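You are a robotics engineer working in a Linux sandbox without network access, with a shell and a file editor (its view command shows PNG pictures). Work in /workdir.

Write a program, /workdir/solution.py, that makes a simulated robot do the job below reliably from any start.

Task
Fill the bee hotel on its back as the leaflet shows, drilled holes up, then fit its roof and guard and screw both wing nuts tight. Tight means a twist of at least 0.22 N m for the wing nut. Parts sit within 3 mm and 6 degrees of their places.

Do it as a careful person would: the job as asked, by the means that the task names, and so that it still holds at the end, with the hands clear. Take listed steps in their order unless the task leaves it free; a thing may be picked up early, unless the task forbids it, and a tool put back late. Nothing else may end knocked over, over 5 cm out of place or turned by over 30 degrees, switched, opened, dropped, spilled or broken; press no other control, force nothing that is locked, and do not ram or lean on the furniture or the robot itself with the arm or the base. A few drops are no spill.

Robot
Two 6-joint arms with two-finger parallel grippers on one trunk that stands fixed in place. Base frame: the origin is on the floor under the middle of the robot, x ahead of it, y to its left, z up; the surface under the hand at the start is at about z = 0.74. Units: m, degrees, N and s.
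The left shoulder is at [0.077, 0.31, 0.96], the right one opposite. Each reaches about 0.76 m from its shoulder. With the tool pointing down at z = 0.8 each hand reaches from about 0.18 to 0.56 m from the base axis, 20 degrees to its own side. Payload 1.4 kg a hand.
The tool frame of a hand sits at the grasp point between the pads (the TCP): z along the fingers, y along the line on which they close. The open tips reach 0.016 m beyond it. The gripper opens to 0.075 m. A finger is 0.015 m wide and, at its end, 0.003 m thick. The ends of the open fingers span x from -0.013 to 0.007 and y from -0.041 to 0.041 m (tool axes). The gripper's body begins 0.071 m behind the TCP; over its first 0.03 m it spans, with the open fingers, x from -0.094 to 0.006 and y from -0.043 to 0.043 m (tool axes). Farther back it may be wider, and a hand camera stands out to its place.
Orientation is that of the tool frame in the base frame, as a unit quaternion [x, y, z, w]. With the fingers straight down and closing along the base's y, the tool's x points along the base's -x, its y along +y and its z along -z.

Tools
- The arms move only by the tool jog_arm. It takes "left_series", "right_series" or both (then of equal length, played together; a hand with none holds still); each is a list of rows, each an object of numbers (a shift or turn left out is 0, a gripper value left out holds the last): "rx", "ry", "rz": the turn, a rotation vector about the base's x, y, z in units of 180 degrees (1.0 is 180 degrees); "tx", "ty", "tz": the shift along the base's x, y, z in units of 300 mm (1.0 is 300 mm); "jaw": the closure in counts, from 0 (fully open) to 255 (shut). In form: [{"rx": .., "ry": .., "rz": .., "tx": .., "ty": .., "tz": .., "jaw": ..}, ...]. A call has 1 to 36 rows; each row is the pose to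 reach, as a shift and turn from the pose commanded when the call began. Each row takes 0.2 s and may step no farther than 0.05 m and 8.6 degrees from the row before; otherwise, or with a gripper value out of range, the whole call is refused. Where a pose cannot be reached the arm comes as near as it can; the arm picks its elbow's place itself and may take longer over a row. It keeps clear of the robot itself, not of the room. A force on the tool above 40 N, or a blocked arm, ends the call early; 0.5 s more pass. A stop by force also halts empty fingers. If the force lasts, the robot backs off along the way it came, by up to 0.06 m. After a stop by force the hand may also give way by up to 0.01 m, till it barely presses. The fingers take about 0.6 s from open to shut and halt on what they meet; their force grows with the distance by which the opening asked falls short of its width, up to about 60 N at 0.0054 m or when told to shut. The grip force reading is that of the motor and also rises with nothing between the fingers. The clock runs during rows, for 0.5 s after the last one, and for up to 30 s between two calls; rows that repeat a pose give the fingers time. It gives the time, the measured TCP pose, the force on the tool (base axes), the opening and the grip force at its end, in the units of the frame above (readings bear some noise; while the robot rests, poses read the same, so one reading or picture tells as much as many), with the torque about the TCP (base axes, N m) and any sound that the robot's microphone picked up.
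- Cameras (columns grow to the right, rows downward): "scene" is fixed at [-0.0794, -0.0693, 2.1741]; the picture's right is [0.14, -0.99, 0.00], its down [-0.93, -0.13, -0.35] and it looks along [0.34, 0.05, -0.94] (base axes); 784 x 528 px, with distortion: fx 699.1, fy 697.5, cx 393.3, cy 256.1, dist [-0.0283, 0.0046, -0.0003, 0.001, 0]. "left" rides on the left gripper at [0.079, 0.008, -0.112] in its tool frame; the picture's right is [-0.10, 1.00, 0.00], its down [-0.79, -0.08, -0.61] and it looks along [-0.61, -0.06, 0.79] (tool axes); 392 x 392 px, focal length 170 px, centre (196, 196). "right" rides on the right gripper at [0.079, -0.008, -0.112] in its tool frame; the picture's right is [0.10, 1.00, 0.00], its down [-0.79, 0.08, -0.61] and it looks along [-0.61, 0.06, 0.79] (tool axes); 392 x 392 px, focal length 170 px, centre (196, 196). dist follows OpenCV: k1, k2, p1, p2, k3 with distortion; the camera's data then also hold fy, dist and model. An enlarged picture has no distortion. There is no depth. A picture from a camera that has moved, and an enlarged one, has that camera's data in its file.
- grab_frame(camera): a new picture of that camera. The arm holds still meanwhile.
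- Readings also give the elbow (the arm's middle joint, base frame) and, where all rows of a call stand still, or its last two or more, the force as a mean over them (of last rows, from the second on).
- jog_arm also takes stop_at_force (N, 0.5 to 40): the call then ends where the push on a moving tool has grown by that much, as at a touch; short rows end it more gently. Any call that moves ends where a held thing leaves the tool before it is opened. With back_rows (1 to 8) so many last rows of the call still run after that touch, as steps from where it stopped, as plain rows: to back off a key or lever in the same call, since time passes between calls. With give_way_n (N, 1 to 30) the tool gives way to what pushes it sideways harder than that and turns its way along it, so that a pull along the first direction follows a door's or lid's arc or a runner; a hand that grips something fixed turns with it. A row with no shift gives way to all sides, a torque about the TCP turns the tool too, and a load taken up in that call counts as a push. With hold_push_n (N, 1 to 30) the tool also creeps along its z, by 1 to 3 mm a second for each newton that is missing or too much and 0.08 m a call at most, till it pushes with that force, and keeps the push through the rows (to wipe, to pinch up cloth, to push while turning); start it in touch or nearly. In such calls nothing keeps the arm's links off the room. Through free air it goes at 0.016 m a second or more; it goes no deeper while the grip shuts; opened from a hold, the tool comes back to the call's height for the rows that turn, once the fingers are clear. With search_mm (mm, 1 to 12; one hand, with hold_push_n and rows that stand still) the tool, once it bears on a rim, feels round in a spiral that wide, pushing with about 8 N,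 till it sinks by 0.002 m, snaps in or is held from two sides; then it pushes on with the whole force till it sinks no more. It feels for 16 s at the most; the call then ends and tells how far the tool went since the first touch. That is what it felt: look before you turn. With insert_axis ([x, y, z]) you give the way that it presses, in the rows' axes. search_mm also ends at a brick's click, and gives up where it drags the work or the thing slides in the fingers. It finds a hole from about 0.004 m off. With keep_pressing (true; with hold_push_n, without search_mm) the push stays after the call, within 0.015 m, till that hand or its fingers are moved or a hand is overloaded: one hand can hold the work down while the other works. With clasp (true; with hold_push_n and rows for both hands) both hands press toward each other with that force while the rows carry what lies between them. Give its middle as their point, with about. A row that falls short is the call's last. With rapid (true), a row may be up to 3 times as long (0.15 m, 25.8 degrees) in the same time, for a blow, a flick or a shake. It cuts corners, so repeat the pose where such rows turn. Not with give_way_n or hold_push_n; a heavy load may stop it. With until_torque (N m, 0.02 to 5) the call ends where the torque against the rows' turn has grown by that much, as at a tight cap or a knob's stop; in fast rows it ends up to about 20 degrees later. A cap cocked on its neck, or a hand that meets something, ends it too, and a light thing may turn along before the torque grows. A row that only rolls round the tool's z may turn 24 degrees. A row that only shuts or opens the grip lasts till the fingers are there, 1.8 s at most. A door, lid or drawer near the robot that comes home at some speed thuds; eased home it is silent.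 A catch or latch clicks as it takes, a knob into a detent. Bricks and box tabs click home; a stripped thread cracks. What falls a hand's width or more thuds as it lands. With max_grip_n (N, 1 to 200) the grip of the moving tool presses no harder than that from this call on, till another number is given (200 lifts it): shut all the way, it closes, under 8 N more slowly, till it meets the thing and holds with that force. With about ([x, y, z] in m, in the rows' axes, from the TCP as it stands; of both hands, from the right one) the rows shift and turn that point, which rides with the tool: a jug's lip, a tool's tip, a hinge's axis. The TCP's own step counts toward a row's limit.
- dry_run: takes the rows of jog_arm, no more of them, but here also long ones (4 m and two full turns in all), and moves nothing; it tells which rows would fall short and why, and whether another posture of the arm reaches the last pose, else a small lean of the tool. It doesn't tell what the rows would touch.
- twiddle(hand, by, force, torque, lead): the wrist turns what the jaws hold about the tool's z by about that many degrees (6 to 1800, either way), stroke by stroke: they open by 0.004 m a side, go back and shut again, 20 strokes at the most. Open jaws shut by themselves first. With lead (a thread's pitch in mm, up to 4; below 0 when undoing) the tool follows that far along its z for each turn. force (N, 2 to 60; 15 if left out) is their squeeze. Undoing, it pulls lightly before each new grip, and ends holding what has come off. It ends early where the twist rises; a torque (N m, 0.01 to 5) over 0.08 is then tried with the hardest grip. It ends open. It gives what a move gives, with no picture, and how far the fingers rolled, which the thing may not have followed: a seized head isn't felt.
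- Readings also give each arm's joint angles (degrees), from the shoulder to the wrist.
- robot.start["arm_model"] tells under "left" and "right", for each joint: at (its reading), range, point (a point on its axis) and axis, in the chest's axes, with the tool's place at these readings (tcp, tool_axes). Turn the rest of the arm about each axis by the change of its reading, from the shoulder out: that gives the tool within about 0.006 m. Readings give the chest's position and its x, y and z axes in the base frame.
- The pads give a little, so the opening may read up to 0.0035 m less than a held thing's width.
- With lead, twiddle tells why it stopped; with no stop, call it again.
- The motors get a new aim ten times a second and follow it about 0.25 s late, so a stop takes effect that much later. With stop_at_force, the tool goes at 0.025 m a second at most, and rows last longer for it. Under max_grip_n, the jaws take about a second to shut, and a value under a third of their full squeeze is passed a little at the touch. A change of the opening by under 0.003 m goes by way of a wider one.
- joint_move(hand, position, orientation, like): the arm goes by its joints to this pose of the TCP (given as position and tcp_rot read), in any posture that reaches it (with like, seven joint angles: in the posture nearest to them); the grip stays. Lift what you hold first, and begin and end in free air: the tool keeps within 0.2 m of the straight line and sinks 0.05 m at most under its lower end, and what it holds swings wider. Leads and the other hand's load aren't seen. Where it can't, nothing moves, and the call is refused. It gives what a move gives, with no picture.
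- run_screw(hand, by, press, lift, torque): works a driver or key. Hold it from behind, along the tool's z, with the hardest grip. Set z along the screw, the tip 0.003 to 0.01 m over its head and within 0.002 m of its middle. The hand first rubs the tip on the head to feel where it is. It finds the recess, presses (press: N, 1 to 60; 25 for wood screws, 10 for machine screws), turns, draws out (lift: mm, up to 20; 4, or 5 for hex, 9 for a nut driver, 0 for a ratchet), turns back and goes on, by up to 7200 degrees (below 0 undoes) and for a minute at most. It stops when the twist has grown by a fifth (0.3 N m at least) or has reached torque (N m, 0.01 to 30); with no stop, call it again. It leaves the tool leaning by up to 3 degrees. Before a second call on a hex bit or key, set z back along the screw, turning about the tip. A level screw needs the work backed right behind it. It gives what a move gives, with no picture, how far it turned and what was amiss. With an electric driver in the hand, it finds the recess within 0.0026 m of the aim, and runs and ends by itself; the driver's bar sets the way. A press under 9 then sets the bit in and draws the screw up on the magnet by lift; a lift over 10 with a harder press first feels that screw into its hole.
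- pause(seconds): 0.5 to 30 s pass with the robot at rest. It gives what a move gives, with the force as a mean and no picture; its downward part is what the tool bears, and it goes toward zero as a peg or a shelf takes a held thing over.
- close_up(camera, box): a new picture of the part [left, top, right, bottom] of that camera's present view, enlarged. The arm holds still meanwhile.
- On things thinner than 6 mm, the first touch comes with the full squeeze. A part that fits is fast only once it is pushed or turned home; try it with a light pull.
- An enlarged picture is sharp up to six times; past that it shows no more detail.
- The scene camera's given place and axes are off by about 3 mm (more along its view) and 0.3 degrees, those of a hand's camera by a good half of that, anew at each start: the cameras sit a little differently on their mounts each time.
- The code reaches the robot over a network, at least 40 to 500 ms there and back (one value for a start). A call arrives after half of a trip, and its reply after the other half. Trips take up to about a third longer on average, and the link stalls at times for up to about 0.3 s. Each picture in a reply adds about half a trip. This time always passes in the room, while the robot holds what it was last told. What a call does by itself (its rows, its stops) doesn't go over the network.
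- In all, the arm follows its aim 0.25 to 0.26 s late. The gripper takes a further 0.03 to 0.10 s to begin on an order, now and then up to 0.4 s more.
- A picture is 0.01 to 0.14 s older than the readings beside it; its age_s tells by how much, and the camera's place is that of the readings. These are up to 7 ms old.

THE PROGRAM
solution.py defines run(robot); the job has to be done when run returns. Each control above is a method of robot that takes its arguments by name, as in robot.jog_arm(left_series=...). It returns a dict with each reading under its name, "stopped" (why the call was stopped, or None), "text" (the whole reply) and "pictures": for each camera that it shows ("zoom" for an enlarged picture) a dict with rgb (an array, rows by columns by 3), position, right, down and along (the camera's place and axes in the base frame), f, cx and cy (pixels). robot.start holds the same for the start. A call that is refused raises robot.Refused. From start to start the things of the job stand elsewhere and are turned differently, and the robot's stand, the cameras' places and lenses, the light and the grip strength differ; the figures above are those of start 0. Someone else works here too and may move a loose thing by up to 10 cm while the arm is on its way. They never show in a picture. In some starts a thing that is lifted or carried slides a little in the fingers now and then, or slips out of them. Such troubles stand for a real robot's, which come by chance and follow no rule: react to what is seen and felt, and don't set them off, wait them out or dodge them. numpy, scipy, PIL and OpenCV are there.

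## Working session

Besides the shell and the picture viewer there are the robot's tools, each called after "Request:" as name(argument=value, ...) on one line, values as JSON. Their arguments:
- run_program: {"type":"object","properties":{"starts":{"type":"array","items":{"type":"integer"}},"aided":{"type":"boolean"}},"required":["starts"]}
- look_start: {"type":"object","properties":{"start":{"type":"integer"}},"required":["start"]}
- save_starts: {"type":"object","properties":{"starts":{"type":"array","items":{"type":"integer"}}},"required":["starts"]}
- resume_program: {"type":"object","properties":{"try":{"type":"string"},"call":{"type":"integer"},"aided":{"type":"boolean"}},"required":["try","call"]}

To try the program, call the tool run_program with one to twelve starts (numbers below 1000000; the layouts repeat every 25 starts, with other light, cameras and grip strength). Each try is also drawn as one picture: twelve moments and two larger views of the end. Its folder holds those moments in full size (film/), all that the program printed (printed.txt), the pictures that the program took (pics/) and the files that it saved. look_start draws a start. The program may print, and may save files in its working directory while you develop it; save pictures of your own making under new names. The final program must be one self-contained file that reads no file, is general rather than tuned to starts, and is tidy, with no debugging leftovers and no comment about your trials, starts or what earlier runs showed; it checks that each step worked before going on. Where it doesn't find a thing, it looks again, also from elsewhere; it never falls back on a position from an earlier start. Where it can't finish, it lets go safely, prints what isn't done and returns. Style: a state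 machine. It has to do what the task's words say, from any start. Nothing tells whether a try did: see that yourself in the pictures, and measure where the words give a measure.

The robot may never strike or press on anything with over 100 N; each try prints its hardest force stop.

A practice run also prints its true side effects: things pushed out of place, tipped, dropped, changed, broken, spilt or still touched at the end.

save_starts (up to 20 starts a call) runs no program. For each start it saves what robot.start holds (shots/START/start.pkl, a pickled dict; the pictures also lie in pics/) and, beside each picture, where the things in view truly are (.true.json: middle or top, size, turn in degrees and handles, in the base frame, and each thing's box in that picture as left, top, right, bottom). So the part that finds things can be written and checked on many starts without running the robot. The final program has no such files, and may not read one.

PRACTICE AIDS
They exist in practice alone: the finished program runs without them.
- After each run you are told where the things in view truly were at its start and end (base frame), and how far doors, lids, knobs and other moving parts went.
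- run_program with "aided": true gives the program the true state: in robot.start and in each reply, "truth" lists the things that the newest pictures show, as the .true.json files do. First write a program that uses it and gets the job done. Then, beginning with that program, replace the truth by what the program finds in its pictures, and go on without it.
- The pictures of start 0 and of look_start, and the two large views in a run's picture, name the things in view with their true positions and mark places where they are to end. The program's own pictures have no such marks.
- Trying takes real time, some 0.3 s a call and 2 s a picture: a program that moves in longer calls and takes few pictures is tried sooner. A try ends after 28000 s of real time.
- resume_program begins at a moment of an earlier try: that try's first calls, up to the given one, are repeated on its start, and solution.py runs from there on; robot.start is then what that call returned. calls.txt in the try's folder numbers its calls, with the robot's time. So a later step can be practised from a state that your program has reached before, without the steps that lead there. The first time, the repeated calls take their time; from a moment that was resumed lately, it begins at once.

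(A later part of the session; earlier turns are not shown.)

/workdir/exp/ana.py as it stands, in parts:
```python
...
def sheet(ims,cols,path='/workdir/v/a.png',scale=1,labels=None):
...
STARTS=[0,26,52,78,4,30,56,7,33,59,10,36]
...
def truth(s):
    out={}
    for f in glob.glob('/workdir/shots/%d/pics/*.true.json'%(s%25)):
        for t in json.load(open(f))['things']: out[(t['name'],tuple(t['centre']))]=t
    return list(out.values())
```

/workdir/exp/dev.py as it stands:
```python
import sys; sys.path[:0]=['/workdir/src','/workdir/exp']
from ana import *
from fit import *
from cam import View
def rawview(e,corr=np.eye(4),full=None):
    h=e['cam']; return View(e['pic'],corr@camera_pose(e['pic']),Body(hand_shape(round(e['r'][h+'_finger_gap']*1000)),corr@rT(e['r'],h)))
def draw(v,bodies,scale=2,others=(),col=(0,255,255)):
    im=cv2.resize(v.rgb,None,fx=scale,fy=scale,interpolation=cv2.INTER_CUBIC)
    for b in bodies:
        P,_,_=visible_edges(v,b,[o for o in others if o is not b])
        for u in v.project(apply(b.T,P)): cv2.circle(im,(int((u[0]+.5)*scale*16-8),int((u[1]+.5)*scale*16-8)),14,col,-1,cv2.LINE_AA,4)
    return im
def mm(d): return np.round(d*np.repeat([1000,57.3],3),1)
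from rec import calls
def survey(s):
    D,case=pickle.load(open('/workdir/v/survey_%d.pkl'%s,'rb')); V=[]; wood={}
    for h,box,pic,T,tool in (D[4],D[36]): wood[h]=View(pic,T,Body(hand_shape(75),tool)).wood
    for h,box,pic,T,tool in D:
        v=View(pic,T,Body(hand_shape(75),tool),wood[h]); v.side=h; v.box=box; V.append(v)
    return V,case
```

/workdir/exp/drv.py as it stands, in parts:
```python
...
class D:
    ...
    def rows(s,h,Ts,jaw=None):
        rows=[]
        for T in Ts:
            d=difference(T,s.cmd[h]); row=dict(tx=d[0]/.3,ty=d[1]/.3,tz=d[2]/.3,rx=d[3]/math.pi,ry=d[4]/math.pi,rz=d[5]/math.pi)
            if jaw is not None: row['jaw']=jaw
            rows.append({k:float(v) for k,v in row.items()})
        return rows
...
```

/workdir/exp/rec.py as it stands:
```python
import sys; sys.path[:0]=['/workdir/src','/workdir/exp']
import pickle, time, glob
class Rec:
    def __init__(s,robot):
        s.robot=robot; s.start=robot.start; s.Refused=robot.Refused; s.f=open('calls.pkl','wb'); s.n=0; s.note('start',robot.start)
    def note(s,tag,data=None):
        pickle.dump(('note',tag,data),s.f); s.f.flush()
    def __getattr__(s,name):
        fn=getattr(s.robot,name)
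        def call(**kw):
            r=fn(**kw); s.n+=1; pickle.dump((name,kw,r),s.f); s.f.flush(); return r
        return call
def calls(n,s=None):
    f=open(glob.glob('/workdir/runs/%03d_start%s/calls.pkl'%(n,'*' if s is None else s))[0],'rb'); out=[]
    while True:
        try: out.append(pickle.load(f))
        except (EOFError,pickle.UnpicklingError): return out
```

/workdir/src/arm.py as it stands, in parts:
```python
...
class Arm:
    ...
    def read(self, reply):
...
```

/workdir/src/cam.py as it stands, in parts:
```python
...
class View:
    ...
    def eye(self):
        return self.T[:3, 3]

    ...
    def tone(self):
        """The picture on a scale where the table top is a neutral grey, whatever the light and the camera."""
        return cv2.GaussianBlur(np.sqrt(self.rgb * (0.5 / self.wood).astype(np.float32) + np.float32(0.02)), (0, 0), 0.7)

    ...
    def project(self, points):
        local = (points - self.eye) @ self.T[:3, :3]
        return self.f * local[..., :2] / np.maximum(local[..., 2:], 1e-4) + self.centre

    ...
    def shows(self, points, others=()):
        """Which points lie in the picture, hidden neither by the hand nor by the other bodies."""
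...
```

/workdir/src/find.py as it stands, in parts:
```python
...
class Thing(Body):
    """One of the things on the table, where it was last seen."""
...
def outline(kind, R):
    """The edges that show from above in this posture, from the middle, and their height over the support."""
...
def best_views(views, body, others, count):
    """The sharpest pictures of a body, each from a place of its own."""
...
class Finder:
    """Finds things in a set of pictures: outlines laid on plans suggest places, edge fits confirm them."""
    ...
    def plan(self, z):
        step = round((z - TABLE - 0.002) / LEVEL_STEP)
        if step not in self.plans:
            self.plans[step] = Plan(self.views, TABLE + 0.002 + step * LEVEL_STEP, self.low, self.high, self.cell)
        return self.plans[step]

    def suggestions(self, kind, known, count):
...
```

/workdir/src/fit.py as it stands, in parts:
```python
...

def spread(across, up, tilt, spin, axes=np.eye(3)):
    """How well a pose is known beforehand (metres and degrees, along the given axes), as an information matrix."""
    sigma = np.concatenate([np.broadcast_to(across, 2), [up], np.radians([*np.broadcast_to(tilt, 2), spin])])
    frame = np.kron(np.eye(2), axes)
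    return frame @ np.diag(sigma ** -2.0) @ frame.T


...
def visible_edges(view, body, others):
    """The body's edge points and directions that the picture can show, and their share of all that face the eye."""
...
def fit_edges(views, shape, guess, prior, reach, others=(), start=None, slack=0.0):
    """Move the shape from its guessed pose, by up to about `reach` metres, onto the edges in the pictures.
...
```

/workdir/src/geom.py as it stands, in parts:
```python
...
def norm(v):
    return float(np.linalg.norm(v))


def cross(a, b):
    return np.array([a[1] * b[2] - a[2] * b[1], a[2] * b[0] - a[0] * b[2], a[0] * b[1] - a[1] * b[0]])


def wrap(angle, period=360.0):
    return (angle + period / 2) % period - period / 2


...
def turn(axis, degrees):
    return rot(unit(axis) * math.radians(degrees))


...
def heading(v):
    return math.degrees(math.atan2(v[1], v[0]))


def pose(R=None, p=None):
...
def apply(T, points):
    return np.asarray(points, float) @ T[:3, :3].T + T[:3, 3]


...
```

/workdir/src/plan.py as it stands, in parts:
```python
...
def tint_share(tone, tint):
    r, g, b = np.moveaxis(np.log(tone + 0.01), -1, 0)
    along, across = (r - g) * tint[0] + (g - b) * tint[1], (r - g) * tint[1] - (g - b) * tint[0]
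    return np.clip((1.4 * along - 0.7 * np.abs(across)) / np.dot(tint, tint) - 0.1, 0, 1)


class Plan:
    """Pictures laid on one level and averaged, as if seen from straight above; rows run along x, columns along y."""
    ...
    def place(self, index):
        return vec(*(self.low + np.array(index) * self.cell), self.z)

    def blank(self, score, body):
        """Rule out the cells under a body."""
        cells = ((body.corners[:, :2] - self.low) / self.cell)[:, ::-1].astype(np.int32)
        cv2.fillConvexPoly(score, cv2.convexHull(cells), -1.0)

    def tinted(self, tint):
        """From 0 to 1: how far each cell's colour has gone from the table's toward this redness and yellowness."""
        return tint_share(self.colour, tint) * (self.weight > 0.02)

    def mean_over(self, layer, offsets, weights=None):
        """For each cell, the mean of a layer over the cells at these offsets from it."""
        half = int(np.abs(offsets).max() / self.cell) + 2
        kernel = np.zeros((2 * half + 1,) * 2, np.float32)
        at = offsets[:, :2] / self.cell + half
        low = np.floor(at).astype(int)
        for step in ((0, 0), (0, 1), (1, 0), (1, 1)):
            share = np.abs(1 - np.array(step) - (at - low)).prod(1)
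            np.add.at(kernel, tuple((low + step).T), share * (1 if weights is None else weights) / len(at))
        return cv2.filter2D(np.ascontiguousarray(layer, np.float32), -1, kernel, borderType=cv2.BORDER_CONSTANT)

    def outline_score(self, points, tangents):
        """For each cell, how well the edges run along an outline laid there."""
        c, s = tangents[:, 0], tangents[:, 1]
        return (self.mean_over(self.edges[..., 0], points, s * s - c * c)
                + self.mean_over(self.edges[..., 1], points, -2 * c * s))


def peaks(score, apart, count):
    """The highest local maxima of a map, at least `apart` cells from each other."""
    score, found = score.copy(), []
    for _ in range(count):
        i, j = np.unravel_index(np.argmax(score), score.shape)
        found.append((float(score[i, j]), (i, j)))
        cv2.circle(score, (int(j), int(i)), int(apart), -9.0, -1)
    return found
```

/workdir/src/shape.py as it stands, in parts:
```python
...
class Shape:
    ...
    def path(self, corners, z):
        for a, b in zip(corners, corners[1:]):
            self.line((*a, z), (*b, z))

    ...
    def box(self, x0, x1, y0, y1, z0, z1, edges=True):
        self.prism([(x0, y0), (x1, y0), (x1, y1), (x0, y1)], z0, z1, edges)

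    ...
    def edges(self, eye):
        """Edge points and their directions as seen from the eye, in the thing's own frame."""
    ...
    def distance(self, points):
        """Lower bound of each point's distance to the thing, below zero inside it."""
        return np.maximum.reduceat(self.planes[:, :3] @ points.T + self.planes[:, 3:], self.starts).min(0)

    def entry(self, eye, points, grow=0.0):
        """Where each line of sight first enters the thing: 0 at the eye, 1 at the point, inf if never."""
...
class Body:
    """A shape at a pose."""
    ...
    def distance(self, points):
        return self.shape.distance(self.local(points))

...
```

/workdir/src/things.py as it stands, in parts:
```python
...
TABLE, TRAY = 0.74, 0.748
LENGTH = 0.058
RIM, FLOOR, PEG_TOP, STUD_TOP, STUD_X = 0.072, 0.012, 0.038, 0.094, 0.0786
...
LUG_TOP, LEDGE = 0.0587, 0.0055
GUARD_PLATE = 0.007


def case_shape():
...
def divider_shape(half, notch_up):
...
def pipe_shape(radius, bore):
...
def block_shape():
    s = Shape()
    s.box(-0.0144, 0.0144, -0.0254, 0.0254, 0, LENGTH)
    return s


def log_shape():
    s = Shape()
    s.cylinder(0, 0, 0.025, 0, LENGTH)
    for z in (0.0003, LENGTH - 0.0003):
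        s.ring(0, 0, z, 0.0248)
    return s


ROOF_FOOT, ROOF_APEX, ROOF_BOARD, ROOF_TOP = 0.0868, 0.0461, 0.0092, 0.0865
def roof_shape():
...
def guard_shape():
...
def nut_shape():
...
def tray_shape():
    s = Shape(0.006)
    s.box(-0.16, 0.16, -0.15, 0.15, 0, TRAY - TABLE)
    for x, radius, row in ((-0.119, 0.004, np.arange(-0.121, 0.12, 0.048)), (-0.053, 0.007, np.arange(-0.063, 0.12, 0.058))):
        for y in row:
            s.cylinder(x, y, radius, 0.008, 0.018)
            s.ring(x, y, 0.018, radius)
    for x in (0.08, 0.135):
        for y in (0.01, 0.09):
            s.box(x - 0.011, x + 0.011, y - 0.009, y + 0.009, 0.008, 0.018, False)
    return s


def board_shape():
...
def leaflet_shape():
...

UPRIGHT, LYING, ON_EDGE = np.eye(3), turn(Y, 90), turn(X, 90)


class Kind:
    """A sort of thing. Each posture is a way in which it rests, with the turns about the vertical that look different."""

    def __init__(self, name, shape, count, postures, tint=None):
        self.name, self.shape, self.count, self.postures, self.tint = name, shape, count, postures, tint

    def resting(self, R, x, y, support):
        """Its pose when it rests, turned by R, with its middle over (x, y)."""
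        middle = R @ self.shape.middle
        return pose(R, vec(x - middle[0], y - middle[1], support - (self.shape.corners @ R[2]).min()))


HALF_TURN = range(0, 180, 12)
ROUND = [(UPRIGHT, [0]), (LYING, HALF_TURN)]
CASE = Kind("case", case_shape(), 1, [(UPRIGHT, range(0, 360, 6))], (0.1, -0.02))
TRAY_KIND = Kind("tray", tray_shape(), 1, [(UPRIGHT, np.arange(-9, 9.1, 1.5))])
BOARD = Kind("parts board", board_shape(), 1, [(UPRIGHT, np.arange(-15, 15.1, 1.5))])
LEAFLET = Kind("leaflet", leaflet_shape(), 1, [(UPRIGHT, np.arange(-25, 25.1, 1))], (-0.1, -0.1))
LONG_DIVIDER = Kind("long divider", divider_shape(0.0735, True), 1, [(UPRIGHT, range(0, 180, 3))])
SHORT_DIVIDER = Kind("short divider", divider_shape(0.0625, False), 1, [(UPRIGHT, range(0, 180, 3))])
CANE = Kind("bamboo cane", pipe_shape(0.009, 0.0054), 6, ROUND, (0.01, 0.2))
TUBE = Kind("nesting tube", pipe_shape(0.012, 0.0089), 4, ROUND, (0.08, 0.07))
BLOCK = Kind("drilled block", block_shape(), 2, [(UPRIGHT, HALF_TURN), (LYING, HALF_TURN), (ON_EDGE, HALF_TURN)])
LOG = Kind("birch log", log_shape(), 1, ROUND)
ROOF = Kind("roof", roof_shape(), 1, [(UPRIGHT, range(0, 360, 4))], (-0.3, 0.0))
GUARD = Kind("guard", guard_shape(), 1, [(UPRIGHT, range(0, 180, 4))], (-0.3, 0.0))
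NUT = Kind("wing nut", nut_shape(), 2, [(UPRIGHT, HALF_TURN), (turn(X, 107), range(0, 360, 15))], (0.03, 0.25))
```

View /workdir/v/a.png

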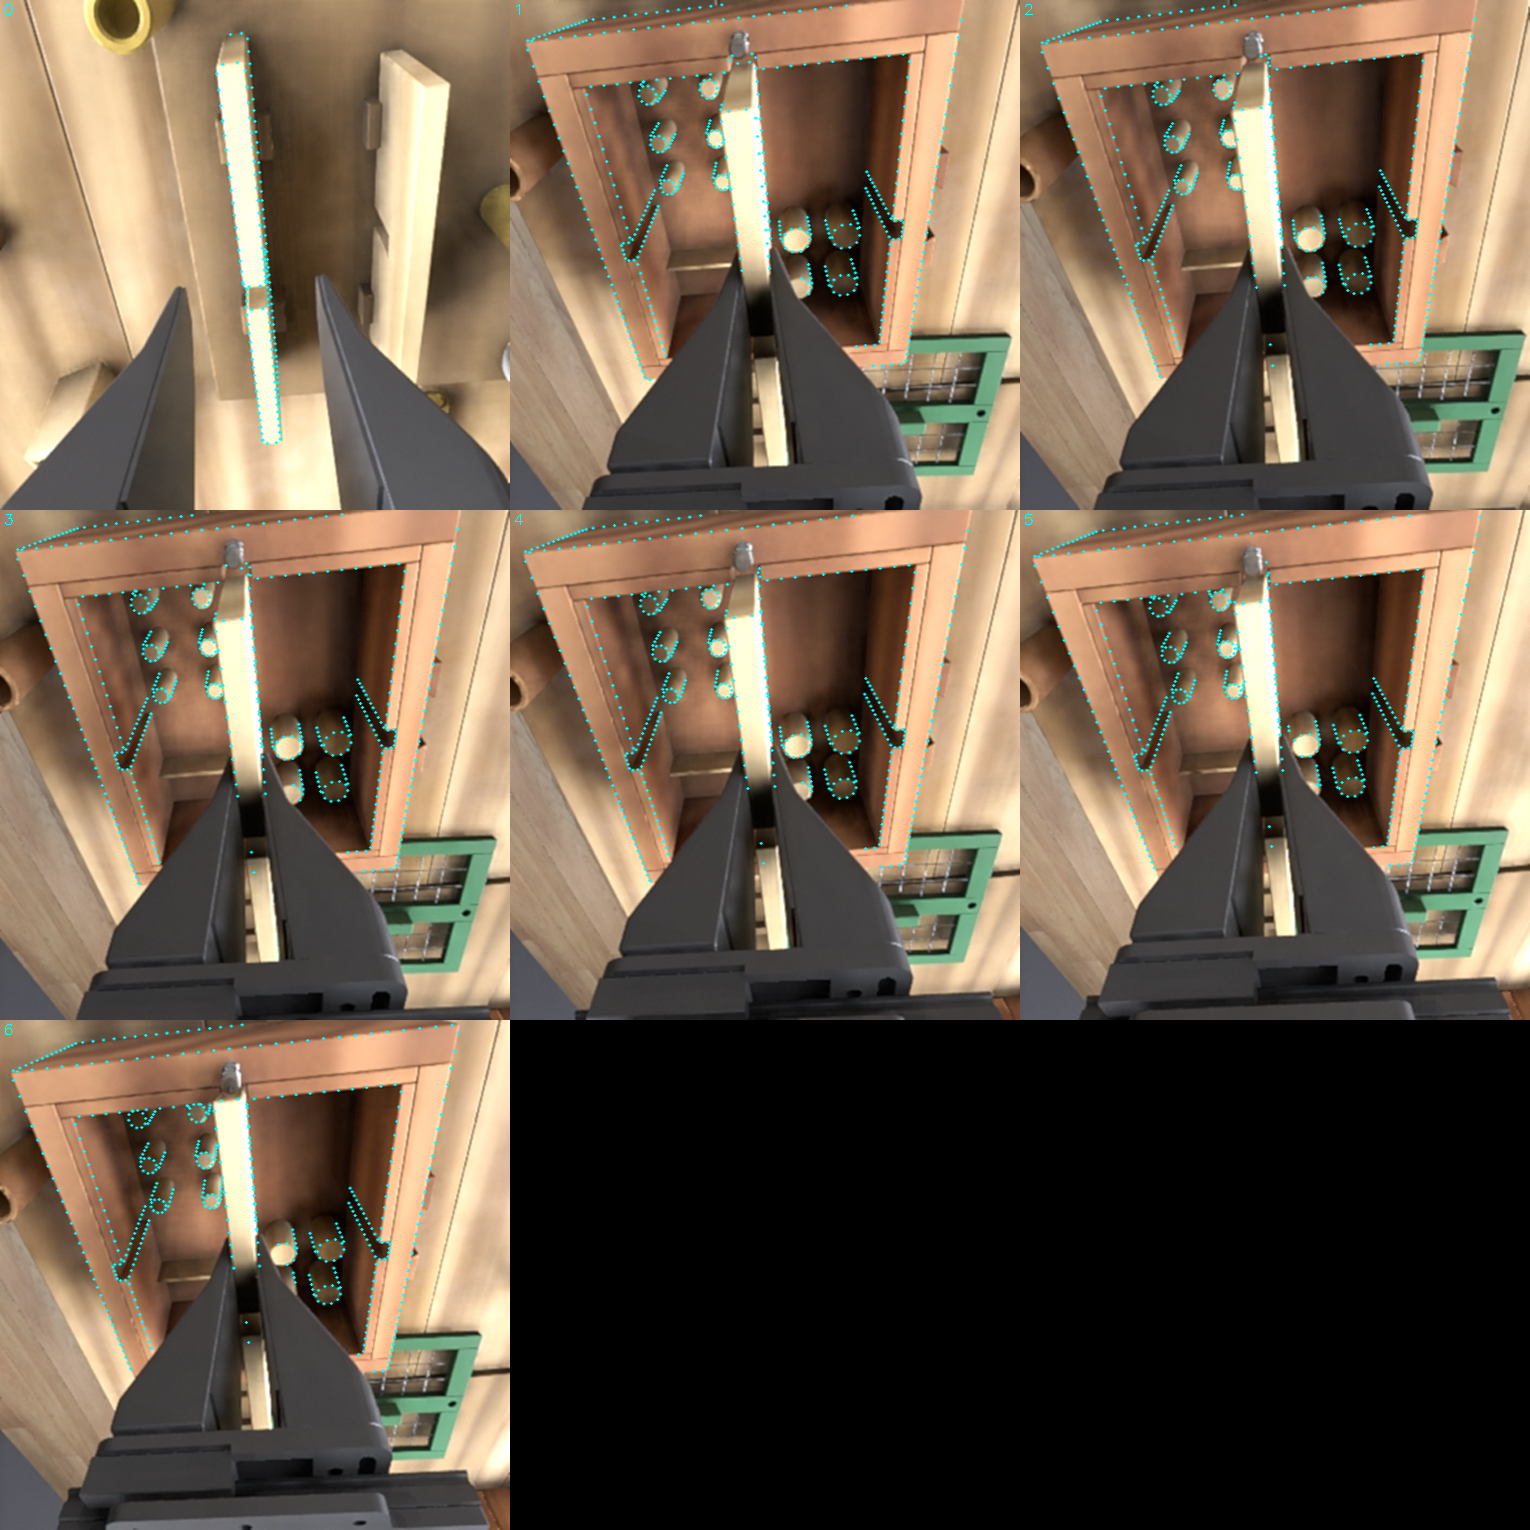

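```bash
cd /workdir
cd exp; export OMP_NUM_THREADS=1; cat > t15.py <<'E'
from dev import *
from find import *
import time
for s in map(int,sys.argv[1:]):
    V,case=survey(s); W=[v for v in V if v.box]; F=Finder(W); known=[Thing(CASE,case)]; t0=time.time()
    d=[t for t in truth(s) if t['name']=='long divider'][0]['centre']
    for k in (ROOF,GUARD,LEAFLET,TRAY_KIND,BOARD):
        sg=F.suggestions(k,known,3)[:4]; out=[]
        fs=[]
        for sc,T in sg:
            b=Body(k.shape,T); vs=best_views(V,b,known,5)
            f=fit_edges(vs,k.shape,T,spread(.01,.005,4 if k is GUARD else 1,4),.008,known,slack=.001); fs.append(f)
            out.append('%.2f/%.2f(%.0f %.0f %.0f %.0f)'%(sc,f.quality,*(f.T[:3,3]*1000-(vec(d[0]-.135,d[1]-.05,0)*1000 if k is TRAY_KIND else 0)),heading(f.T[:,0])))
        f=max(fs,key=lambda f:f.quality)
        if k in(ROOF,GUARD): known.append(Thing(k,f.T))
        print(s,k.name,*out)
    print(time.time()-t0)
E
python3 t15.py 0 26 52 7
```

```text
0 roof 0.68/0.43(246 616 743 95) 0.67/0.43(245 618 732 94) 0.66/0.37(247 605 737 97) 0.66/0.43(244 632 735 94)
0 guard 0.65/0.63(357 -345 752 13) 0.57/0.57(341 -349 751 13) 0.55/0.54(373 -342 752 13) 0.50/0.47(373 -342 744 13)
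0 leaflet 0.77/0.81(691 -74 743 9) 0.77/0.65(695 -84 739 10) 0.77/0.80(691 -74 743 9)
0 tray 0.36/0.53(-1 3 741 0) 0.34/0.44(-45 1 743 0) 0.32/0.35(-51 215 738 0)
0 parts board 0.28/0.56(458 -378 743 2) 0.26/0.46(468 242 741 0) 0.25/0.41(420 240 744 -0)
20.50849938392639
26 roof 0.63/0.23(562 -298 755 124) 0.60/0.25(567 -306 747 125) 0.60/0.26(554 -292 761 125) 0.54/0.17(563 -298 747 137)
26 guard 0.76/0.66(340 -246 751 -0) 0.65/0.58(357 -246 751 0) 0.63/0.59(330 -245 752 0) 0.56/0.52(341 -245 743 -0)
26 leaflet 1.08/0.82(657 39 743 -9) 1.08/0.79(659 47 741 -10) 1.08/0.82(657 39 743 -9)
26 tray 0.43/0.71(3 2 742 0) 0.31/0.68(3 1 742 0) 0.30/0.53(-46 2 741 0)
26 parts board 0.31/0.53(423 342 742 0) 0.26/0.69(428 -250 740 0) 0.22/0.51(423 340 742 0)
18.88015866279602
52 roof 0.57/0.50(250 631 742 92) 0.56/0.50(251 624 740 93) 0.56/0.49(249 632 739 92) 0.56/0.47(250 625 730 93)
52 guard 0.58/0.73(426 -161 751 8) 0.53/0.65(410 -163 753 8) 0.52/0.61(425 -162 743 8) 0.51/0.58(416 -163 743 8)
52 leaflet 0.71/0.45(708 86 736 1) 0.70/0.47(706 80 738 2) 0.70/0.61(260 472 740 0)
52 tray 0.33/0.70(1 2 740 0) 0.30/0.49(-48 2 740 0) 0.28/0.50(-2 -591 738 -0)
52 parts board 0.28/0.61(469 -251 738 -1) 0.24/0.49(471 342 740 0) 0.22/0.48(420 341 741 1)
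20.12151789665222
7 roof 0.62/0.67(557 -421 761 179) 0.58/0.64(563 -422 738 179) 0.56/0.39(545 -458 722 -28) 0.56/0.40(528 -450 753 -28)
7 guard 0.63/0.62(438 -221 749 176) 0.58/0.56(439 -221 741 176) 0.56/0.62(427 -220 750 176) 0.55/0.54(428 -220 740 176)
7 leaflet 0.76/0.49(210 299 737 1) 0.75/0.49(211 307 739 1) 0.75/0.57(212 282 743 1)
7 tray 0.41/0.35(-49 214 741 1) 0.38/0.59(1 2 741 0) 0.30/0.39(2 211 743 -1)
7 parts board 0.29/0.33(372 454 741 1) 0.27/0.48(421 242 740 0) 0.25/0.60(420 -358 739 1)
18.78834295272827
```

```bash
cd /workdir/exp; export OMP_NUM_THREADS=1; cat > t16.py <<'E'
from dev import *
from find import *
ims=[]
for s in (0,26,52,7):
    V,case=survey(s); W=[v for v in V if v.box]; F=Finder(W,vec(.3,-.68),vec(.84,0)); known=[Thing(CASE,case)]
    k=ROOF; sg=F.suggestions(k,known,3)[:4]
    sc,T=sg[0]; b=Body(k.shape,T); vs=best_views(V,b,known,5)
    f=fit_edges(vs,k.shape,T,spread(.01,.005,1,4),.008,known,slack=.001)
    p=F.plan(.828); ims.append(cv2.resize((np.clip(p.colour**2*1.25,0,1)*255).astype(np.uint8)[::-1,::-1],(392,311)))
    ims.append(cv2.resize((p.tinted(k.tint)*255).astype(np.uint8)[::-1,::-1],(392,311)))
    ims.append(draw(vs[0],[f],1)); print(s,sc,f.quality,f.T[:3,3],outline(k,np.eye(3))[2])
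sheet(ims,3,scale=.8)
E
python3 t16.py
```

```text
0 0.6070219278335571 0.27630536936477634 [ 0.5636 -0.2926  0.7493] 0.06
26 0.6358537673950195 0.26380591281873134 [ 0.5647 -0.3017  0.7471] 0.06
52 0.5184959173202515 0.42837671596884447 [ 0.584  -0.4584  0.7324] 0.06
7 0.6258009076118469 0.6502484117058743 [ 0.5565 -0.4208  0.7612] 0.06
```

View /workdir/v/a.png

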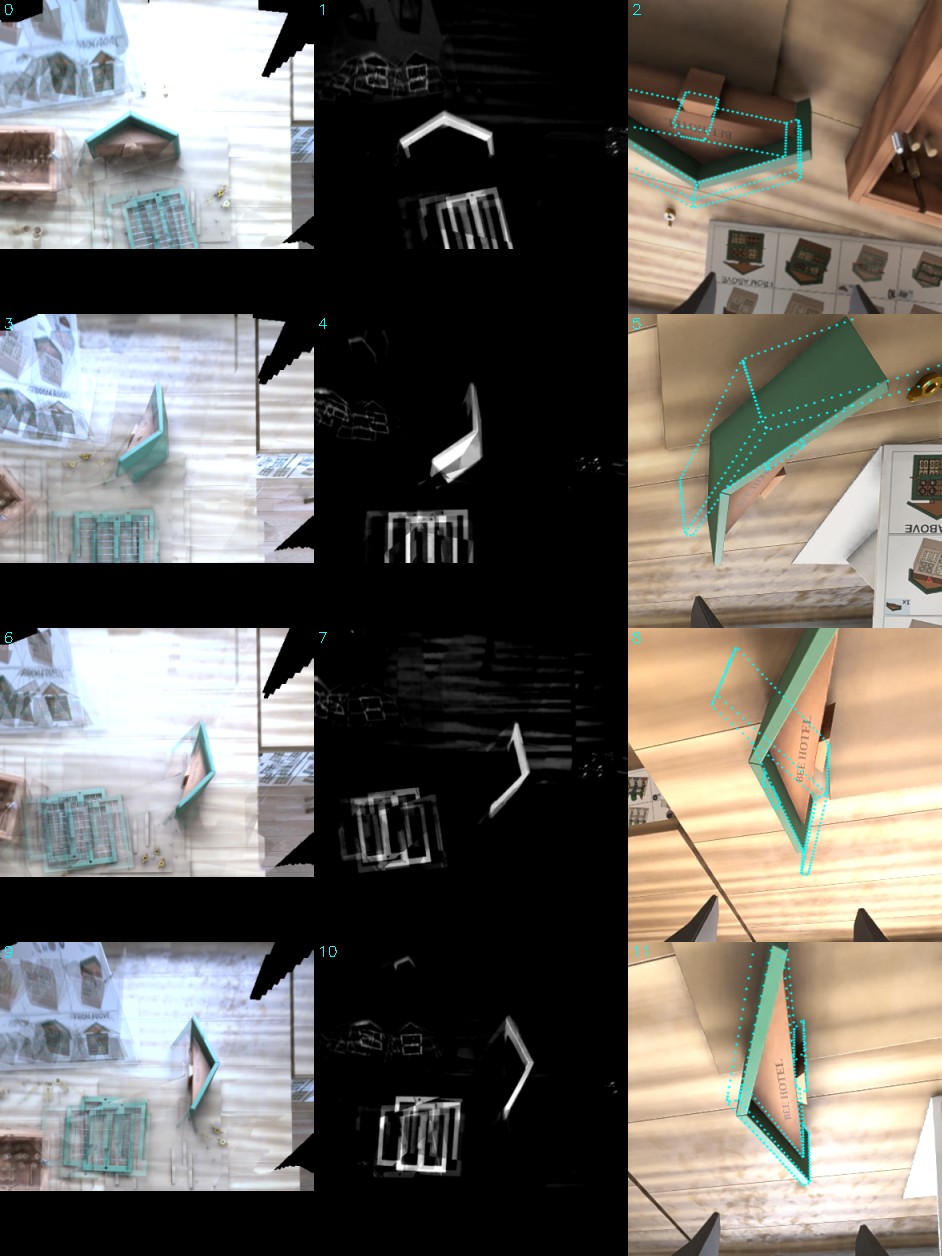

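```bash
cd /workdir; export OMP_NUM_THREADS=1; python3 - <<'E'
s=open('src/things.py').read()
i=s.index('UPRIGHT, LYING')
s=s[:i]+'''UPRIGHT, LYING, ON_EDGE = np.eye(3), turn(Y, 90), turn(X, 90)


class Kind:
    """A sort of thing. A posture is a way in which it rests, the turns about the vertical that look different,
    and the height of its outline. The tint is its redness and yellowness beside the table's."""

    def __init__(self, name, shape, count, postures, tint=None):
        self.name, self.shape, self.count, self.postures, self.tint = name, shape, count, postures, tint

    def resting(self, R, x, y, support):
        """Its pose when it rests, turned by R, with its middle over (x, y)."""
        middle = R @ self.shape.middle
        return pose(R, vec(x - middle[0], y - middle[1], support - (self.shape.corners @ R[2]).min()))


def round_postures(radius):
    return [(UPRIGHT, [0], LENGTH), (LYING, HALF_TURN, 1.2 * radius)]


HALF_TURN = range(0, 180, 12)
DIVIDER_POSTURES = [(UPRIGHT, range(0, 180, 3), LENGTH)]
CASE = Kind("case", case_shape(), 1, [(UPRIGHT, range(0, 360, 6), RIM)], (0.1, -0.02))
BENCH = Kind("tray", tray_shape(), 1, [(UPRIGHT, np.arange(-6, 6.1, 0.75), 0.004)])
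BOARD = Kind("parts board", board_shape(), 1, [(UPRIGHT, np.arange(-15, 15.1, 1.5), 0.008)])
LEAFLET = Kind("leaflet", leaflet_shape(), 1, [(UPRIGHT, np.arange(-25, 25.1, 1), 0.003)])
LONG_DIVIDER = Kind("long divider", divider_shape(0.0735, True), 1, DIVIDER_POSTURES)
SHORT_DIVIDER = Kind("short divider", divider_shape(0.0625, False), 1, DIVIDER_POSTURES)
CANE = Kind("bamboo cane", pipe_shape(0.009, 0.0054), 6, round_postures(0.009), (0.01, 0.2))
TUBE = Kind("nesting tube", pipe_shape(0.012, 0.0089), 4, round_postures(0.012), (0.08, 0.07))
BLOCK = Kind("drilled block", block_shape(), 2,
             [(UPRIGHT, HALF_TURN, LENGTH), (LYING, HALF_TURN, 0.029), (ON_EDGE, HALF_TURN, 0.051)])
LOG = Kind("birch log", log_shape(), 1, round_postures(0.025))
ROOF = Kind("roof", roof_shape(), 1, [(UPRIGHT, range(0, 360, 4), ROOF_TOP)], (-0.3, 0.0))
GUARD = Kind("guard", guard_shape(), 1, [(UPRIGHT, range(0, 180, 4), GUARD_PLATE)], (-0.3, 0.0))
NUT = Kind("wing nut", nut_shape(), 2, [(UPRIGHT, HALF_TURN, 0.014), (turn(X, 107), range(0, 360, 15), 0.009)], (0.03, 0.25))
'''
s=s.replace('''            s.box(x - 0.011, x + 0.011, y - 0.009, y + 0.009, 0.008, 0.018, False)
    return s''','''            s.box(x - 0.011, x + 0.011, y - 0.009, y + 0.009, 0.008, 0.018, False)
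    s.path([(0.25, TABLE_LEFT), (TABLE_FRONT, TABLE_LEFT), (TABLE_FRONT, -0.3)], 0)
    return s''')
s=s.replace("GUARD_PLATE = 0.007\n","GUARD_PLATE = 0.007\nTABLE_FRONT, TABLE_LEFT, TABLE_RIGHT = -0.21, 0.34, -0.92\n")
open('src/things.py','w').write(s)
E
cd exp; cat > t16.py <<'E'
from dev import *
from plan import *
for s in STARTS:
    V,case=survey(s); d=[t for t in truth(s) if t['name']=='long divider'][0]['centre']; c=vec(d[0]-.135,d[1]-.05)
    p=Plan([v for v in V if v.box],.74,(.15,-.8),(.7,.8),.001); E=p.edges
    def pk(a,lo,hi,o): 
        i0=int((lo-o)/.001); return round((i0+np.argmax(a[i0:int((hi-o)/.001)]))+o*1000)
    ex=E[:,500:1100,0].mean(1); ey=-E[200:400,:,0].mean(0)
    print(s,pk(ex,c[0]-.23,c[0]-.18,.15)-c[0]*1000,pk(ey,c[1]+.3,c[1]+.4,-.8)-c[1]*1000,pk(ey,c[1]-.97,c[1]-.87,-.8)-c[1]*1000)
E
python3 t16.py
```

```text
0 -203.0 370.0 -957.0
26 -208.00000000000006 369.0 -955.0
52 -204.0 370.0 -958.0
78 -204.0 370.99999999999994 -961.0
4 -205.0 375.0 -960.0
30 -209.0 369.99999999999994 -959.0
56 -205.0 369.0 -958.0
7 -208.00000000000006 369.0 -963.0
33 -205.0 371.0 -959.0
59 -204.0 369.0 -960.0
10 -204.0 370.99999999999994 -963.0
36 -206.0 372.0 -964.0
```

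```bash
cd /workdir; export OMP_NUM_THREADS=1; sed -i 's/= -0.21, 0.34, -0.92/= -0.207, 0.368, -0.962/' src/things.py; python3 - <<'E'
s=open('src/fit.py').read()
s=s.replace('''def spread(across, up, tilt, spin, axes=np.eye(3)):
    """How well a pose is known beforehand (metres and degrees, along the given axes), as an information matrix."""
    sigma = np.concatenate([np.broadcast_to(across, 2), [up], np.radians([*np.broadcast_to(tilt, 2), spin])])
    frame = np.kron(np.eye(2), axes)
    return frame @ np.diag(sigma ** -2.0) @ frame.T
''','''def spread(across, up, tilt, spin, axes=np.eye(3), pivot=np.zeros(3)):
    """How well a pose is known beforehand, as an information matrix.

    The figures are metres and degrees along the given axes, and hold for the point at `pivot` from its origin."""
    sigma = np.concatenate([np.broadcast_to(across, 2), [up], np.radians([*np.broadcast_to(tilt, 2), spin])])
    frame = np.kron(np.eye(2), axes)
    frame[3:, :3] = np.cross(pivot, axes.T).T
    return frame @ np.diag(sigma ** -2.0) @ frame.T
''')
open('src/fit.py','w').write(s)
E
cat > src/find.py <<'E'
from plan import *

FIELD = (vec(0.17, -0.72), vec(0.84, 0.72))
LEVEL_STEP = TRAY - TABLE
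VIEW_SLACK = 0.0008


class Thing(Body):
    """One of the things on the table, where it was last seen."""

    def __init__(self, kind, T, quality=1.0):
        super().__init__(kind.shape, T)
        self.kind, self.quality = kind, quality


@functools.lru_cache(None)
def outline(kind, posture):
    """What shows from above at a posture's level, from the middle: edge points, their directions, and the faces."""
    R, _, level = kind.postures[posture]
    T = kind.resting(R, 0, 0, 0)
    eye = apply(inv(T), 50 * Z)
    points, tangents = kind.shape.edges(eye)
    keep = (kind.shape.entry(eye, points, -0.0003) >= 1) & (np.abs(tangents @ R[2]) < 0.5)
    points, tangents = apply(T, points[keep]), tangents[keep] @ R.T
    keep = np.abs(points[:, 2] - level) < 0.0095
    steps = np.linspace(-kind.shape.radius, kind.shape.radius, 45)
    grid = np.stack([*(a.ravel() for a in np.meshgrid(steps, steps)), np.full(len(steps) ** 2, level - 0.004)], 1)
    return points[keep], tangents[keep], grid[Body(kind.shape, T).distance(grid) < 0]


def best_views(views, body, others, count):
    """The sharpest pictures of a body, each from a place of its own."""
    probes = apply(body.T, body.shape.points[::max(1, len(body.shape.points) // 20)])
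    ranked = []
    for view in views:
        sight = body.middle - view.eye
        uv = view.project(probes)
        inside = ((uv > 0) & (uv < view.size)).all(1).mean()
        if inside > 0.3:
            ranked.append((inside ** 3 * math.sqrt(view.f) * -sight[2] / norm(sight) ** 3, view))
    ranked = sorted(ranked, key=lambda entry: -entry[0])[:4 * count]
    ranked = sorted(((worth * view.shows(probes, others).mean() ** 2, view) for worth, view in ranked), key=lambda entry: -entry[0])
    chosen = []
    for worth, view in ranked:
        if worth > 0.15 * ranked[0][0] and all(norm(view.eye - other.eye) > 0.02 for other in chosen):
            chosen.append(view)
    return chosen[:count]


def overlap(a, b, depth=0.003):
    """Whether two bodies take the same room."""
    if norm(a.middle - b.middle) > a.shape.radius + b.shape.radius:
        return False
    return any(other.distance(np.vstack([apply(one.T, one.shape.points), one.middle])).min() < -depth
               for one, other in ((a, b), (b, a)))


def tint_seen(views, thing, others):
    """How far the thing's surface shows the tint of its kind."""
    shares = []
    for view in views:
        points = apply(thing.T, visible_edges(view, thing, others)[0])
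        if len(points) > 4:
            u, v = view.project(thing.middle + 0.75 * (points - thing.middle)).astype(int).T
            shares.append(tint_share(view.tone[v.clip(0, view.size[1] - 1).astype(int), u.clip(0, view.size[0] - 1).astype(int)],
                                     thing.kind.tint).mean())
    return float(np.mean(shares)) if shares else 0.0


class Finder:
    """Finds things in a set of pictures: outlines laid on plans suggest places, edge fits confirm them."""

    def __init__(self, views, low=FIELD[0], high=FIELD[1], cell=0.0015):
        self.views, self.low, self.high, self.cell, self.plans = views, low, high, cell, {}
        self.bench = None

    def plan(self, z):
        step = round((z - TABLE - 0.002) / LEVEL_STEP)
        if step not in self.plans:
            self.plans[step] = Plan(self.views, TABLE + 0.002 + step * LEVEL_STEP, self.low, self.high, self.cell)
        return self.plans[step]

    def open_ground(self, plan, known):
        """1 over the table where no known thing stands, else 0."""
        ground = np.ones(plan.x.shape, np.float32)
        if self.bench is not None:
            local = self.bench.local(np.stack([plan.x, plan.y, plan.x], -1))
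            ground[(local[..., 0] < TABLE_FRONT - 0.01) | (local[..., 1] > TABLE_LEFT) | (local[..., 1] < TABLE_RIGHT)] = 0
        for thing in known:
            if thing.kind not in (BENCH, BOARD):
                plan.blank(ground, thing)
        return ground

    def suggestions(self, kind, known, count):
        """For each posture the poses at which the outline is met best, on all its sides."""
        found = []
        for posture, (R, yaws, level) in enumerate(kind.postures):
            points, tangents, faces = outline(kind, posture)
            sides = [np.abs(tangents[:, 0]) > 0.7, np.abs(tangents[:, 0]) <= 0.7]
            if kind.shape.radius < 0.05:
                sides = [side & (way * points[:, 1 - k] > 0) for k, side in enumerate(sides) for way in (-1, 1)]
            here = []
            for support in (TABLE, TRAY) if kind.shape.radius < 0.15 else (TABLE,):
                plan = self.plan(support + level)
                ground = self.open_ground(plan, known)
                tint = None if kind.tint is None else plan.tinted(kind.tint)
                best, which = np.full(plan.x.shape, -1, np.float32), np.zeros(plan.x.shape)
                for yaw in yaws:
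                    spin = turn(Z, yaw).T
                    scores = [plan.outline_score(points[side] @ spin, tangents[side] @ spin) for side in sides if side.any()]
                    score = (np.mean(scores, 0) + np.min(scores, 0)) / 2
                    if tint is not None:
                        score += 0.5 * plan.mean_over(tint, faces @ spin)
                    which[score > best] = yaw
                    best = np.maximum(best, score)
                here += [(score, kind.resting(turn(Z, which[at]) @ R, *plan.place(at)[:2], support))
                         for score, at in peaks(best * ground, 0.008 / self.cell, count) if score > 0]
            found += sorted(here, key=lambda entry: -entry[0])[:count]
        return found
E
sed -i 's/cv2.convexHull(cells), -1.0)/cv2.convexHull(cells), 0.0)/' src/plan.py
cd exp; cat > t15.py <<'E'
from dev import *
from find import *
import time
def tr(s,name): return [t for t in truth(s) if t['name']==name]
for s in map(int,sys.argv[1:]):
    V,case=survey(s); W=[v for v in V if v.box]; F=Finder(W); known=[Thing(CASE,case)]; t0=time.time()
    d=[t for t in truth(s) if t['name']=='long divider'][0]['centre']
    for k in (BENCH,ROOF,GUARD,LEAFLET,BOARD):
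        sg=F.suggestions(k,known,3); out=[]
        fs=[]
        for sc,T in sg:
            b=Body(k.shape,T); vs=best_views(V,b,known,5)
            f=fit_edges(vs,k.shape,T,spread(.01,.005,4 if k in (GUARD,ROOF) else .3,4),.008,known,slack=.001); fs.append(f)
            out.append('%.2f/%.2f(%.0f %.0f %.0f %.0f)'%(sc,f.quality,*(f.T[:3,3]*1000-(vec(d[0]-.135,d[1]-.05,0)*1000 if k is BENCH else 0)),heading(f.T[:,0])))
        f=max(fs,key=lambda f:f.quality)
        known.append(Thing(k,f.T))
        if k is BENCH: F.bench=known[-1]
        print(s,k.name,*out)
    print(time.time()-t0)
    for k in (LONG_DIVIDER,SHORT_DIVIDER,LOG,BLOCK,TUBE,CANE):
        sg=F.suggestions(k,known,2*k.count+4); out=[]; used=[]
        for sc,T in sorted(sg,key=lambda e:-e[0]):
            m=Body(k.shape,T).middle
            if any(norm((m-u)[:2])<.012 for u in used): continue
            used.append(m); d=min(norm((m-vec(*t['centre']))[:2]) for t in tr(s,k.name))
            out.append('%.2f%s%s'%(sc,'' if T[2,2]>.9 else 'L','*' if d<.008 else '~' if d<.02 else ''))
        print(s,k.name,*out[:k.count+5])
    print(time.time()-t0)
E
python3 t15.py 0 26 > /tmp/a.txt & python3 t15.py 52 7; wait; cat /tmp/a.txt
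```

```text
52 tray 0.33/0.68(-2 1 740 0) 0.26/0.49(-49 1 740 0) 0.24/0.45(48 3 740 0)
52 roof 0.54/0.71(541 -405 743 165) 0.50/0.61(541 -408 746 165) 0.47/0.36(552 -497 736 39)
52 guard 0.70/0.70(426 -161 750 8) 0.62/0.61(425 -162 743 7) 0.58/0.66(410 -162 753 8)
52 leaflet 0.73/0.69(259 494 742 0) 0.72/0.63(259 503 737 0) 0.72/0.69(259 483 741 0)
52 parts board 0.28/0.65(471 -251 738 -0) 0.21/0.58(504 548 744 0) 0.21/0.47(471 341 742 1)
31.23669147491455
52 long divider 0.37* 0.30 0.27
52 short divider 0.62* 0.38 0.36~ 0.36
52 birch log 0.52* 0.52L 0.50L 0.49L 0.28 0.22
52 drilled block 0.37* 0.29* 0.23L 0.22 0.21 0.21 0.20L
52 nesting tube 1.00* 0.63 0.62L 0.61L~ 0.56L 0.55L 0.54L 0.52 0.49
52 bamboo cane 1.14* 0.89* 0.88L~ 0.88* 0.87* 0.86* 0.68 0.66~ 0.64~ 0.63L 0.60
78.49420952796936
7 tray 0.37/0.62(2 2 739 0) 0.29/0.37(-4 214 737 0) 0.27/0.55(-48 3 738 -0)
7 roof 0.77/0.89(578 -423 742 179) 0.70/0.89(578 -423 742 179) 0.55/0.46(476 -471 744 -1)
7 guard 0.74/0.63(437 -221 749 176) 0.71/0.56(439 -221 741 177) 0.57/0.54(430 -220 740 176)
7 leaflet 0.77/0.55(210 389 740 0) 0.76/0.51(210 405 740 0) 0.76/0.57(210 381 741 0)
7 parts board 0.24/0.37(373 -561 743 0) 0.23/0.47(425 242 740 0) 0.23/0.60(420 -358 739 1)
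29.688798427581787
7 long divider 0.36* 0.22 0.21 0.21
7 short divider 0.56* 0.36 0.33 0.32
7 birch log 0.69* 0.52L 0.24 0.21
7 drilled block 0.49* 0.25* 0.24L 0.19L 0.19L~ 0.19 0.18
7 nesting tube 1.03* 0.79* 0.65L~ 0.58L 0.53L 0.51 0.50 0.49L 0.49
7 bamboo cane 0.92* 0.71 0.68L~ 0.67 0.55* 0.53* 0.48 0.46 0.39L 0.38~ 0.37L~
77.51535248756409
0 tray 0.39/0.57(1 3 740 0) 0.28/0.53(-2 2 739 -0) 0.28/0.41(-46 1 743 -0)
0 roof 0.61/0.39(535 -289 740 -89) 0.58/0.69(541 -286 744 -85) 0.56/0.70(541 -286 744 -85)
0 guard 0.81/0.63(357 -345 752 13) 0.66/0.53(360 -345 746 13) 0.61/0.52(342 -349 750 13)
0 leaflet 0.71/0.54(258 404 716 0) 0.70/0.51(258 391 719 0) 0.70/0.52(258 412 719 0)
0 parts board 0.26/0.60(458 -378 743 2) 0.25/0.33(421 -559 738 -0) 0.25/0.54(466 245 737 0)
32.638179063797
0 long divider 0.34* 0.27 0.23
0 short divider 0.46* 0.39 0.38~ 0.37
0 birch log 0.64L 0.27* 0.19 0.19 0.18
0 drilled block 0.44* 0.42* 0.22L 0.21L 0.19L 0.19 0.18
0 nesting tube 0.95* 0.82* 0.59L 0.57 0.56L 0.55 0.54L 0.54 0.54L
0 bamboo cane 0.84* 0.80 0.78 0.69L* 0.67* 0.64* 0.42L 0.38L 0.37L~ 0.35 0.34L
83.00565457344055
26 tray 0.34/0.68(-0 1 743 0) 0.27/0.39(-49 215 735 0) 0.26/0.40(-1 213 742 1)
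26 roof 0.52/0.30(532 -361 744 -83) 0.51/0.24(185 640 744 -93) 0.50/0.26(182 649 733 -93)
26 guard 0.84/0.63(341 -246 751 0) 0.67/0.55(343 -244 742 -1) 0.59/0.69(346 -246 753 -0)
26 leaflet 0.77/0.64(211 489 740 0) 0.76/0.60(210 505 734 0) 0.75/0.57(213 512 747 0)
26 parts board 0.27/0.61(424 342 742 -0) 0.22/0.51(456 545 745 1) 0.21/0.46(419 548 743 3)
30.98392605781555
26 long divider 0.69* 0.34 0.32
26 short divider 0.61* 0.38 0.38 0.36
26 birch log 0.47L 0.45* 0.26 0.26~
26 drilled block 0.60* 0.20 0.20L 0.20~ 0.20L 0.20 0.20
26 nesting tube 1.05* 0.93* 0.90* 0.85* 0.67~ 0.62L 0.53L 0.53L
26 bamboo cane 0.96* 0.88 0.88* 0.72 0.71 0.67 0.65 0.50 0.37L~ 0.34L 0.32L
81.8685610294342
```

```bash
cd /workdir; export OMP_NUM_THREADS=1; python3 - <<'E'
s=open('src/plan.py').read()
i=s.index('    def mean_over'); j=s.index('def peaks')
s=s[:i]+'''    def along(self, degrees):
        """For each cell, how clearly an edge runs through it in this direction."""
        a = math.radians(2 * degrees)
        return -math.cos(a) * self.edges[..., 0] - math.sin(a) * self.edges[..., 1]

    def mean_over(self, layers, offsets):
        """For each cell, the mean of what the layers hold, each at its own offset from the cell."""
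        total = np.zeros(self.x.shape, np.float32)
        for layer, steps in zip(layers, np.round(offsets[:, :2] / self.cell).astype(int)):
            to, come = (tuple(slice(max(0, way * k), max(0, n + min(0, way * k))) for k, n in zip(steps, total.shape))
                        for way in (-1, 1))
            total[to] += layer[come]
        return total / len(offsets)


'''+s[j:]
open('src/plan.py','w').write(s)
s=open('src/find.py').read()
i=s.index('    def suggestions')
s=s[:i]+'''    def suggestions(self, kind, known, count):
        """For each posture the poses at which the outline is met best, on all its sides."""
        found = []
        for posture, (R, yaws, level) in enumerate(kind.postures):
            sides, faces = outline(kind, posture)
            here = []
            for support in (TABLE, TRAY) if kind.shape.radius < 0.15 else (TABLE,):
                plan = self.plan(support + level)
                along = functools.lru_cache(None)(plan.along)
                tint = None if kind.tint is None else plan.tinted(kind.tint)
                best, which = np.full(plan.x.shape, -1, np.float32), np.zeros(plan.x.shape, np.float32)
                for yaw in yaws:
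                    spin = turn(Z, yaw).T
                    scores = [plan.mean_over([along(round((a + yaw) / 12) * 12 % 180) for a in angles], points @ spin)
                              for points, angles in sides]
                    score = (sum(scores) / len(scores) + functools.reduce(np.minimum, scores)) / 2
                    if tint is not None:
                        score += 0.5 * plan.mean_over([tint] * len(faces), faces @ spin)
                    which[score > best] = yaw
                    best = np.maximum(best, score)
                here += [(score, kind.resting(turn(Z, which[at]) @ R, *plan.place(at)[:2], support))
                         for score, at in peaks(best * self.open_ground(plan, kind, known), 0.008 / self.cell, count) if score > 0]
            found += sorted(here, key=lambda entry: -entry[0])[:count]
        return found
'''
s=s.replace('''    """What shows from above at a posture's level, from the middle: edge points, their directions, and the faces."""''','''    """What shows from above at a posture's level, from the middle: its sides (points and directions) and its faces."""''')
s=s.replace('''    steps = np.linspace(-kind.shape.radius, kind.shape.radius, 45)''','''    points, angles = points[keep], np.degrees(np.arctan2(tangents[keep, 1], tangents[keep, 0]))
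    lengthwise = np.abs(wrap(angles, 180)) < 45
    sides = [lengthwise, ~lengthwise]
    if kind.shape.radius < 0.05:
        sides = [side & (way * points[:, 1 - k] > 0) for k, side in enumerate(sides) for way in (-1, 1)]
    steps = np.linspace(-kind.shape.radius, kind.shape.radius, 45)''')
s=s.replace('''    return points[keep], tangents[keep], grid[Body(kind.shape, T).distance(grid) < 0]''','''    return ([(some(points[side], 40), some(angles[side], 40)) for side in sides if side.any()],
            some(grid[Body(kind.shape, T).distance(grid) < 0], 40))''')
s=s.replace('''@functools.lru_cache(None)
def outline''','''def some(rows, most):
    return rows[np.linspace(0, len(rows) - 1, min(most, len(rows))).astype(int)]


@functools.lru_cache(None)
def outline''')
s=s.replace("body.shape.points[::max(1, len(body.shape.points) // 20)]","some(body.shape.points, 20)")
s=s.replace("def open_ground(self, plan, known):","def open_ground(self, plan, kind, known):")
s=s.replace('''            ground[(local[..., 0] < TABLE_FRONT - 0.01) |''','''            front = 0.2 if kind is LEAFLET else TABLE_FRONT - 0.01
            ground[(local[..., 0] < front) |''')
open('src/find.py','w').write(s)
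E
cd exp; cat > t16.py <<'E'
from dev import *
from find import *
ims=[]
for s in (0,26,52,7,30,59):
    V,case=survey(s); W=[v for v in V if v.box]; p=Plan(W,.743,vec(.5,-.45),vec(.84,.35),.002)
    ims.append((np.clip(p.colour**2*1.25,0,1)*255).astype(np.uint8)[::-1,::-1])
    ims.append((p.tinted((-.1,-.1))*255).astype(np.uint8)[::-1,::-1])
    ims.append((np.clip(p.along(90),0,1)*255).astype(np.uint8)[::-1,::-1])
sheet(ims,3,scale=.9)
E
python3 t16.py;python3 t15.py 7
```

```text
7 tray 0.39/0.64(1 2 739 0) 0.28/0.55(-48 3 738 -0) 0.26/0.29(-49 214 738 0)
7 roof 0.82/0.89(578 -423 742 179) 0.71/0.89(578 -423 742 179) 0.57/0.42(537 -504 743 -57)
7 guard 0.74/0.62(437 -221 749 176) 0.72/0.56(440 -221 741 177) 0.60/0.51(430 -219 738 -2)
7 leaflet 0.41/0.78(639 -53 741 2) 0.40/0.78(639 -53 741 2) 0.40/0.62(633 -43 749 3)
7 parts board 0.23/0.37(373 -560 743 0) 0.23/0.31(371 449 745 -0) 0.22/0.45(459 454 737 -1)
10.659019708633423
7 long divider 0.44* 0.31 0.30 0.28
7 short divider 0.64* 0.41 0.39 0.39 0.39
7 birch log 0.72* 0.53L 0.23
7 drilled block 0.48* 0.26* 0.22L~ 0.20L 0.20 0.19~ 0.18L
7 nesting tube 1.02* 0.79* 0.73* 0.65L~ 0.64L 0.52 0.52L 0.51 0.50
7 bamboo cane 0.89* 0.88* 0.83 0.72* 0.67L~ 0.67 0.64 0.54* 0.52* 0.49 0.46
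18.251505136489868
```

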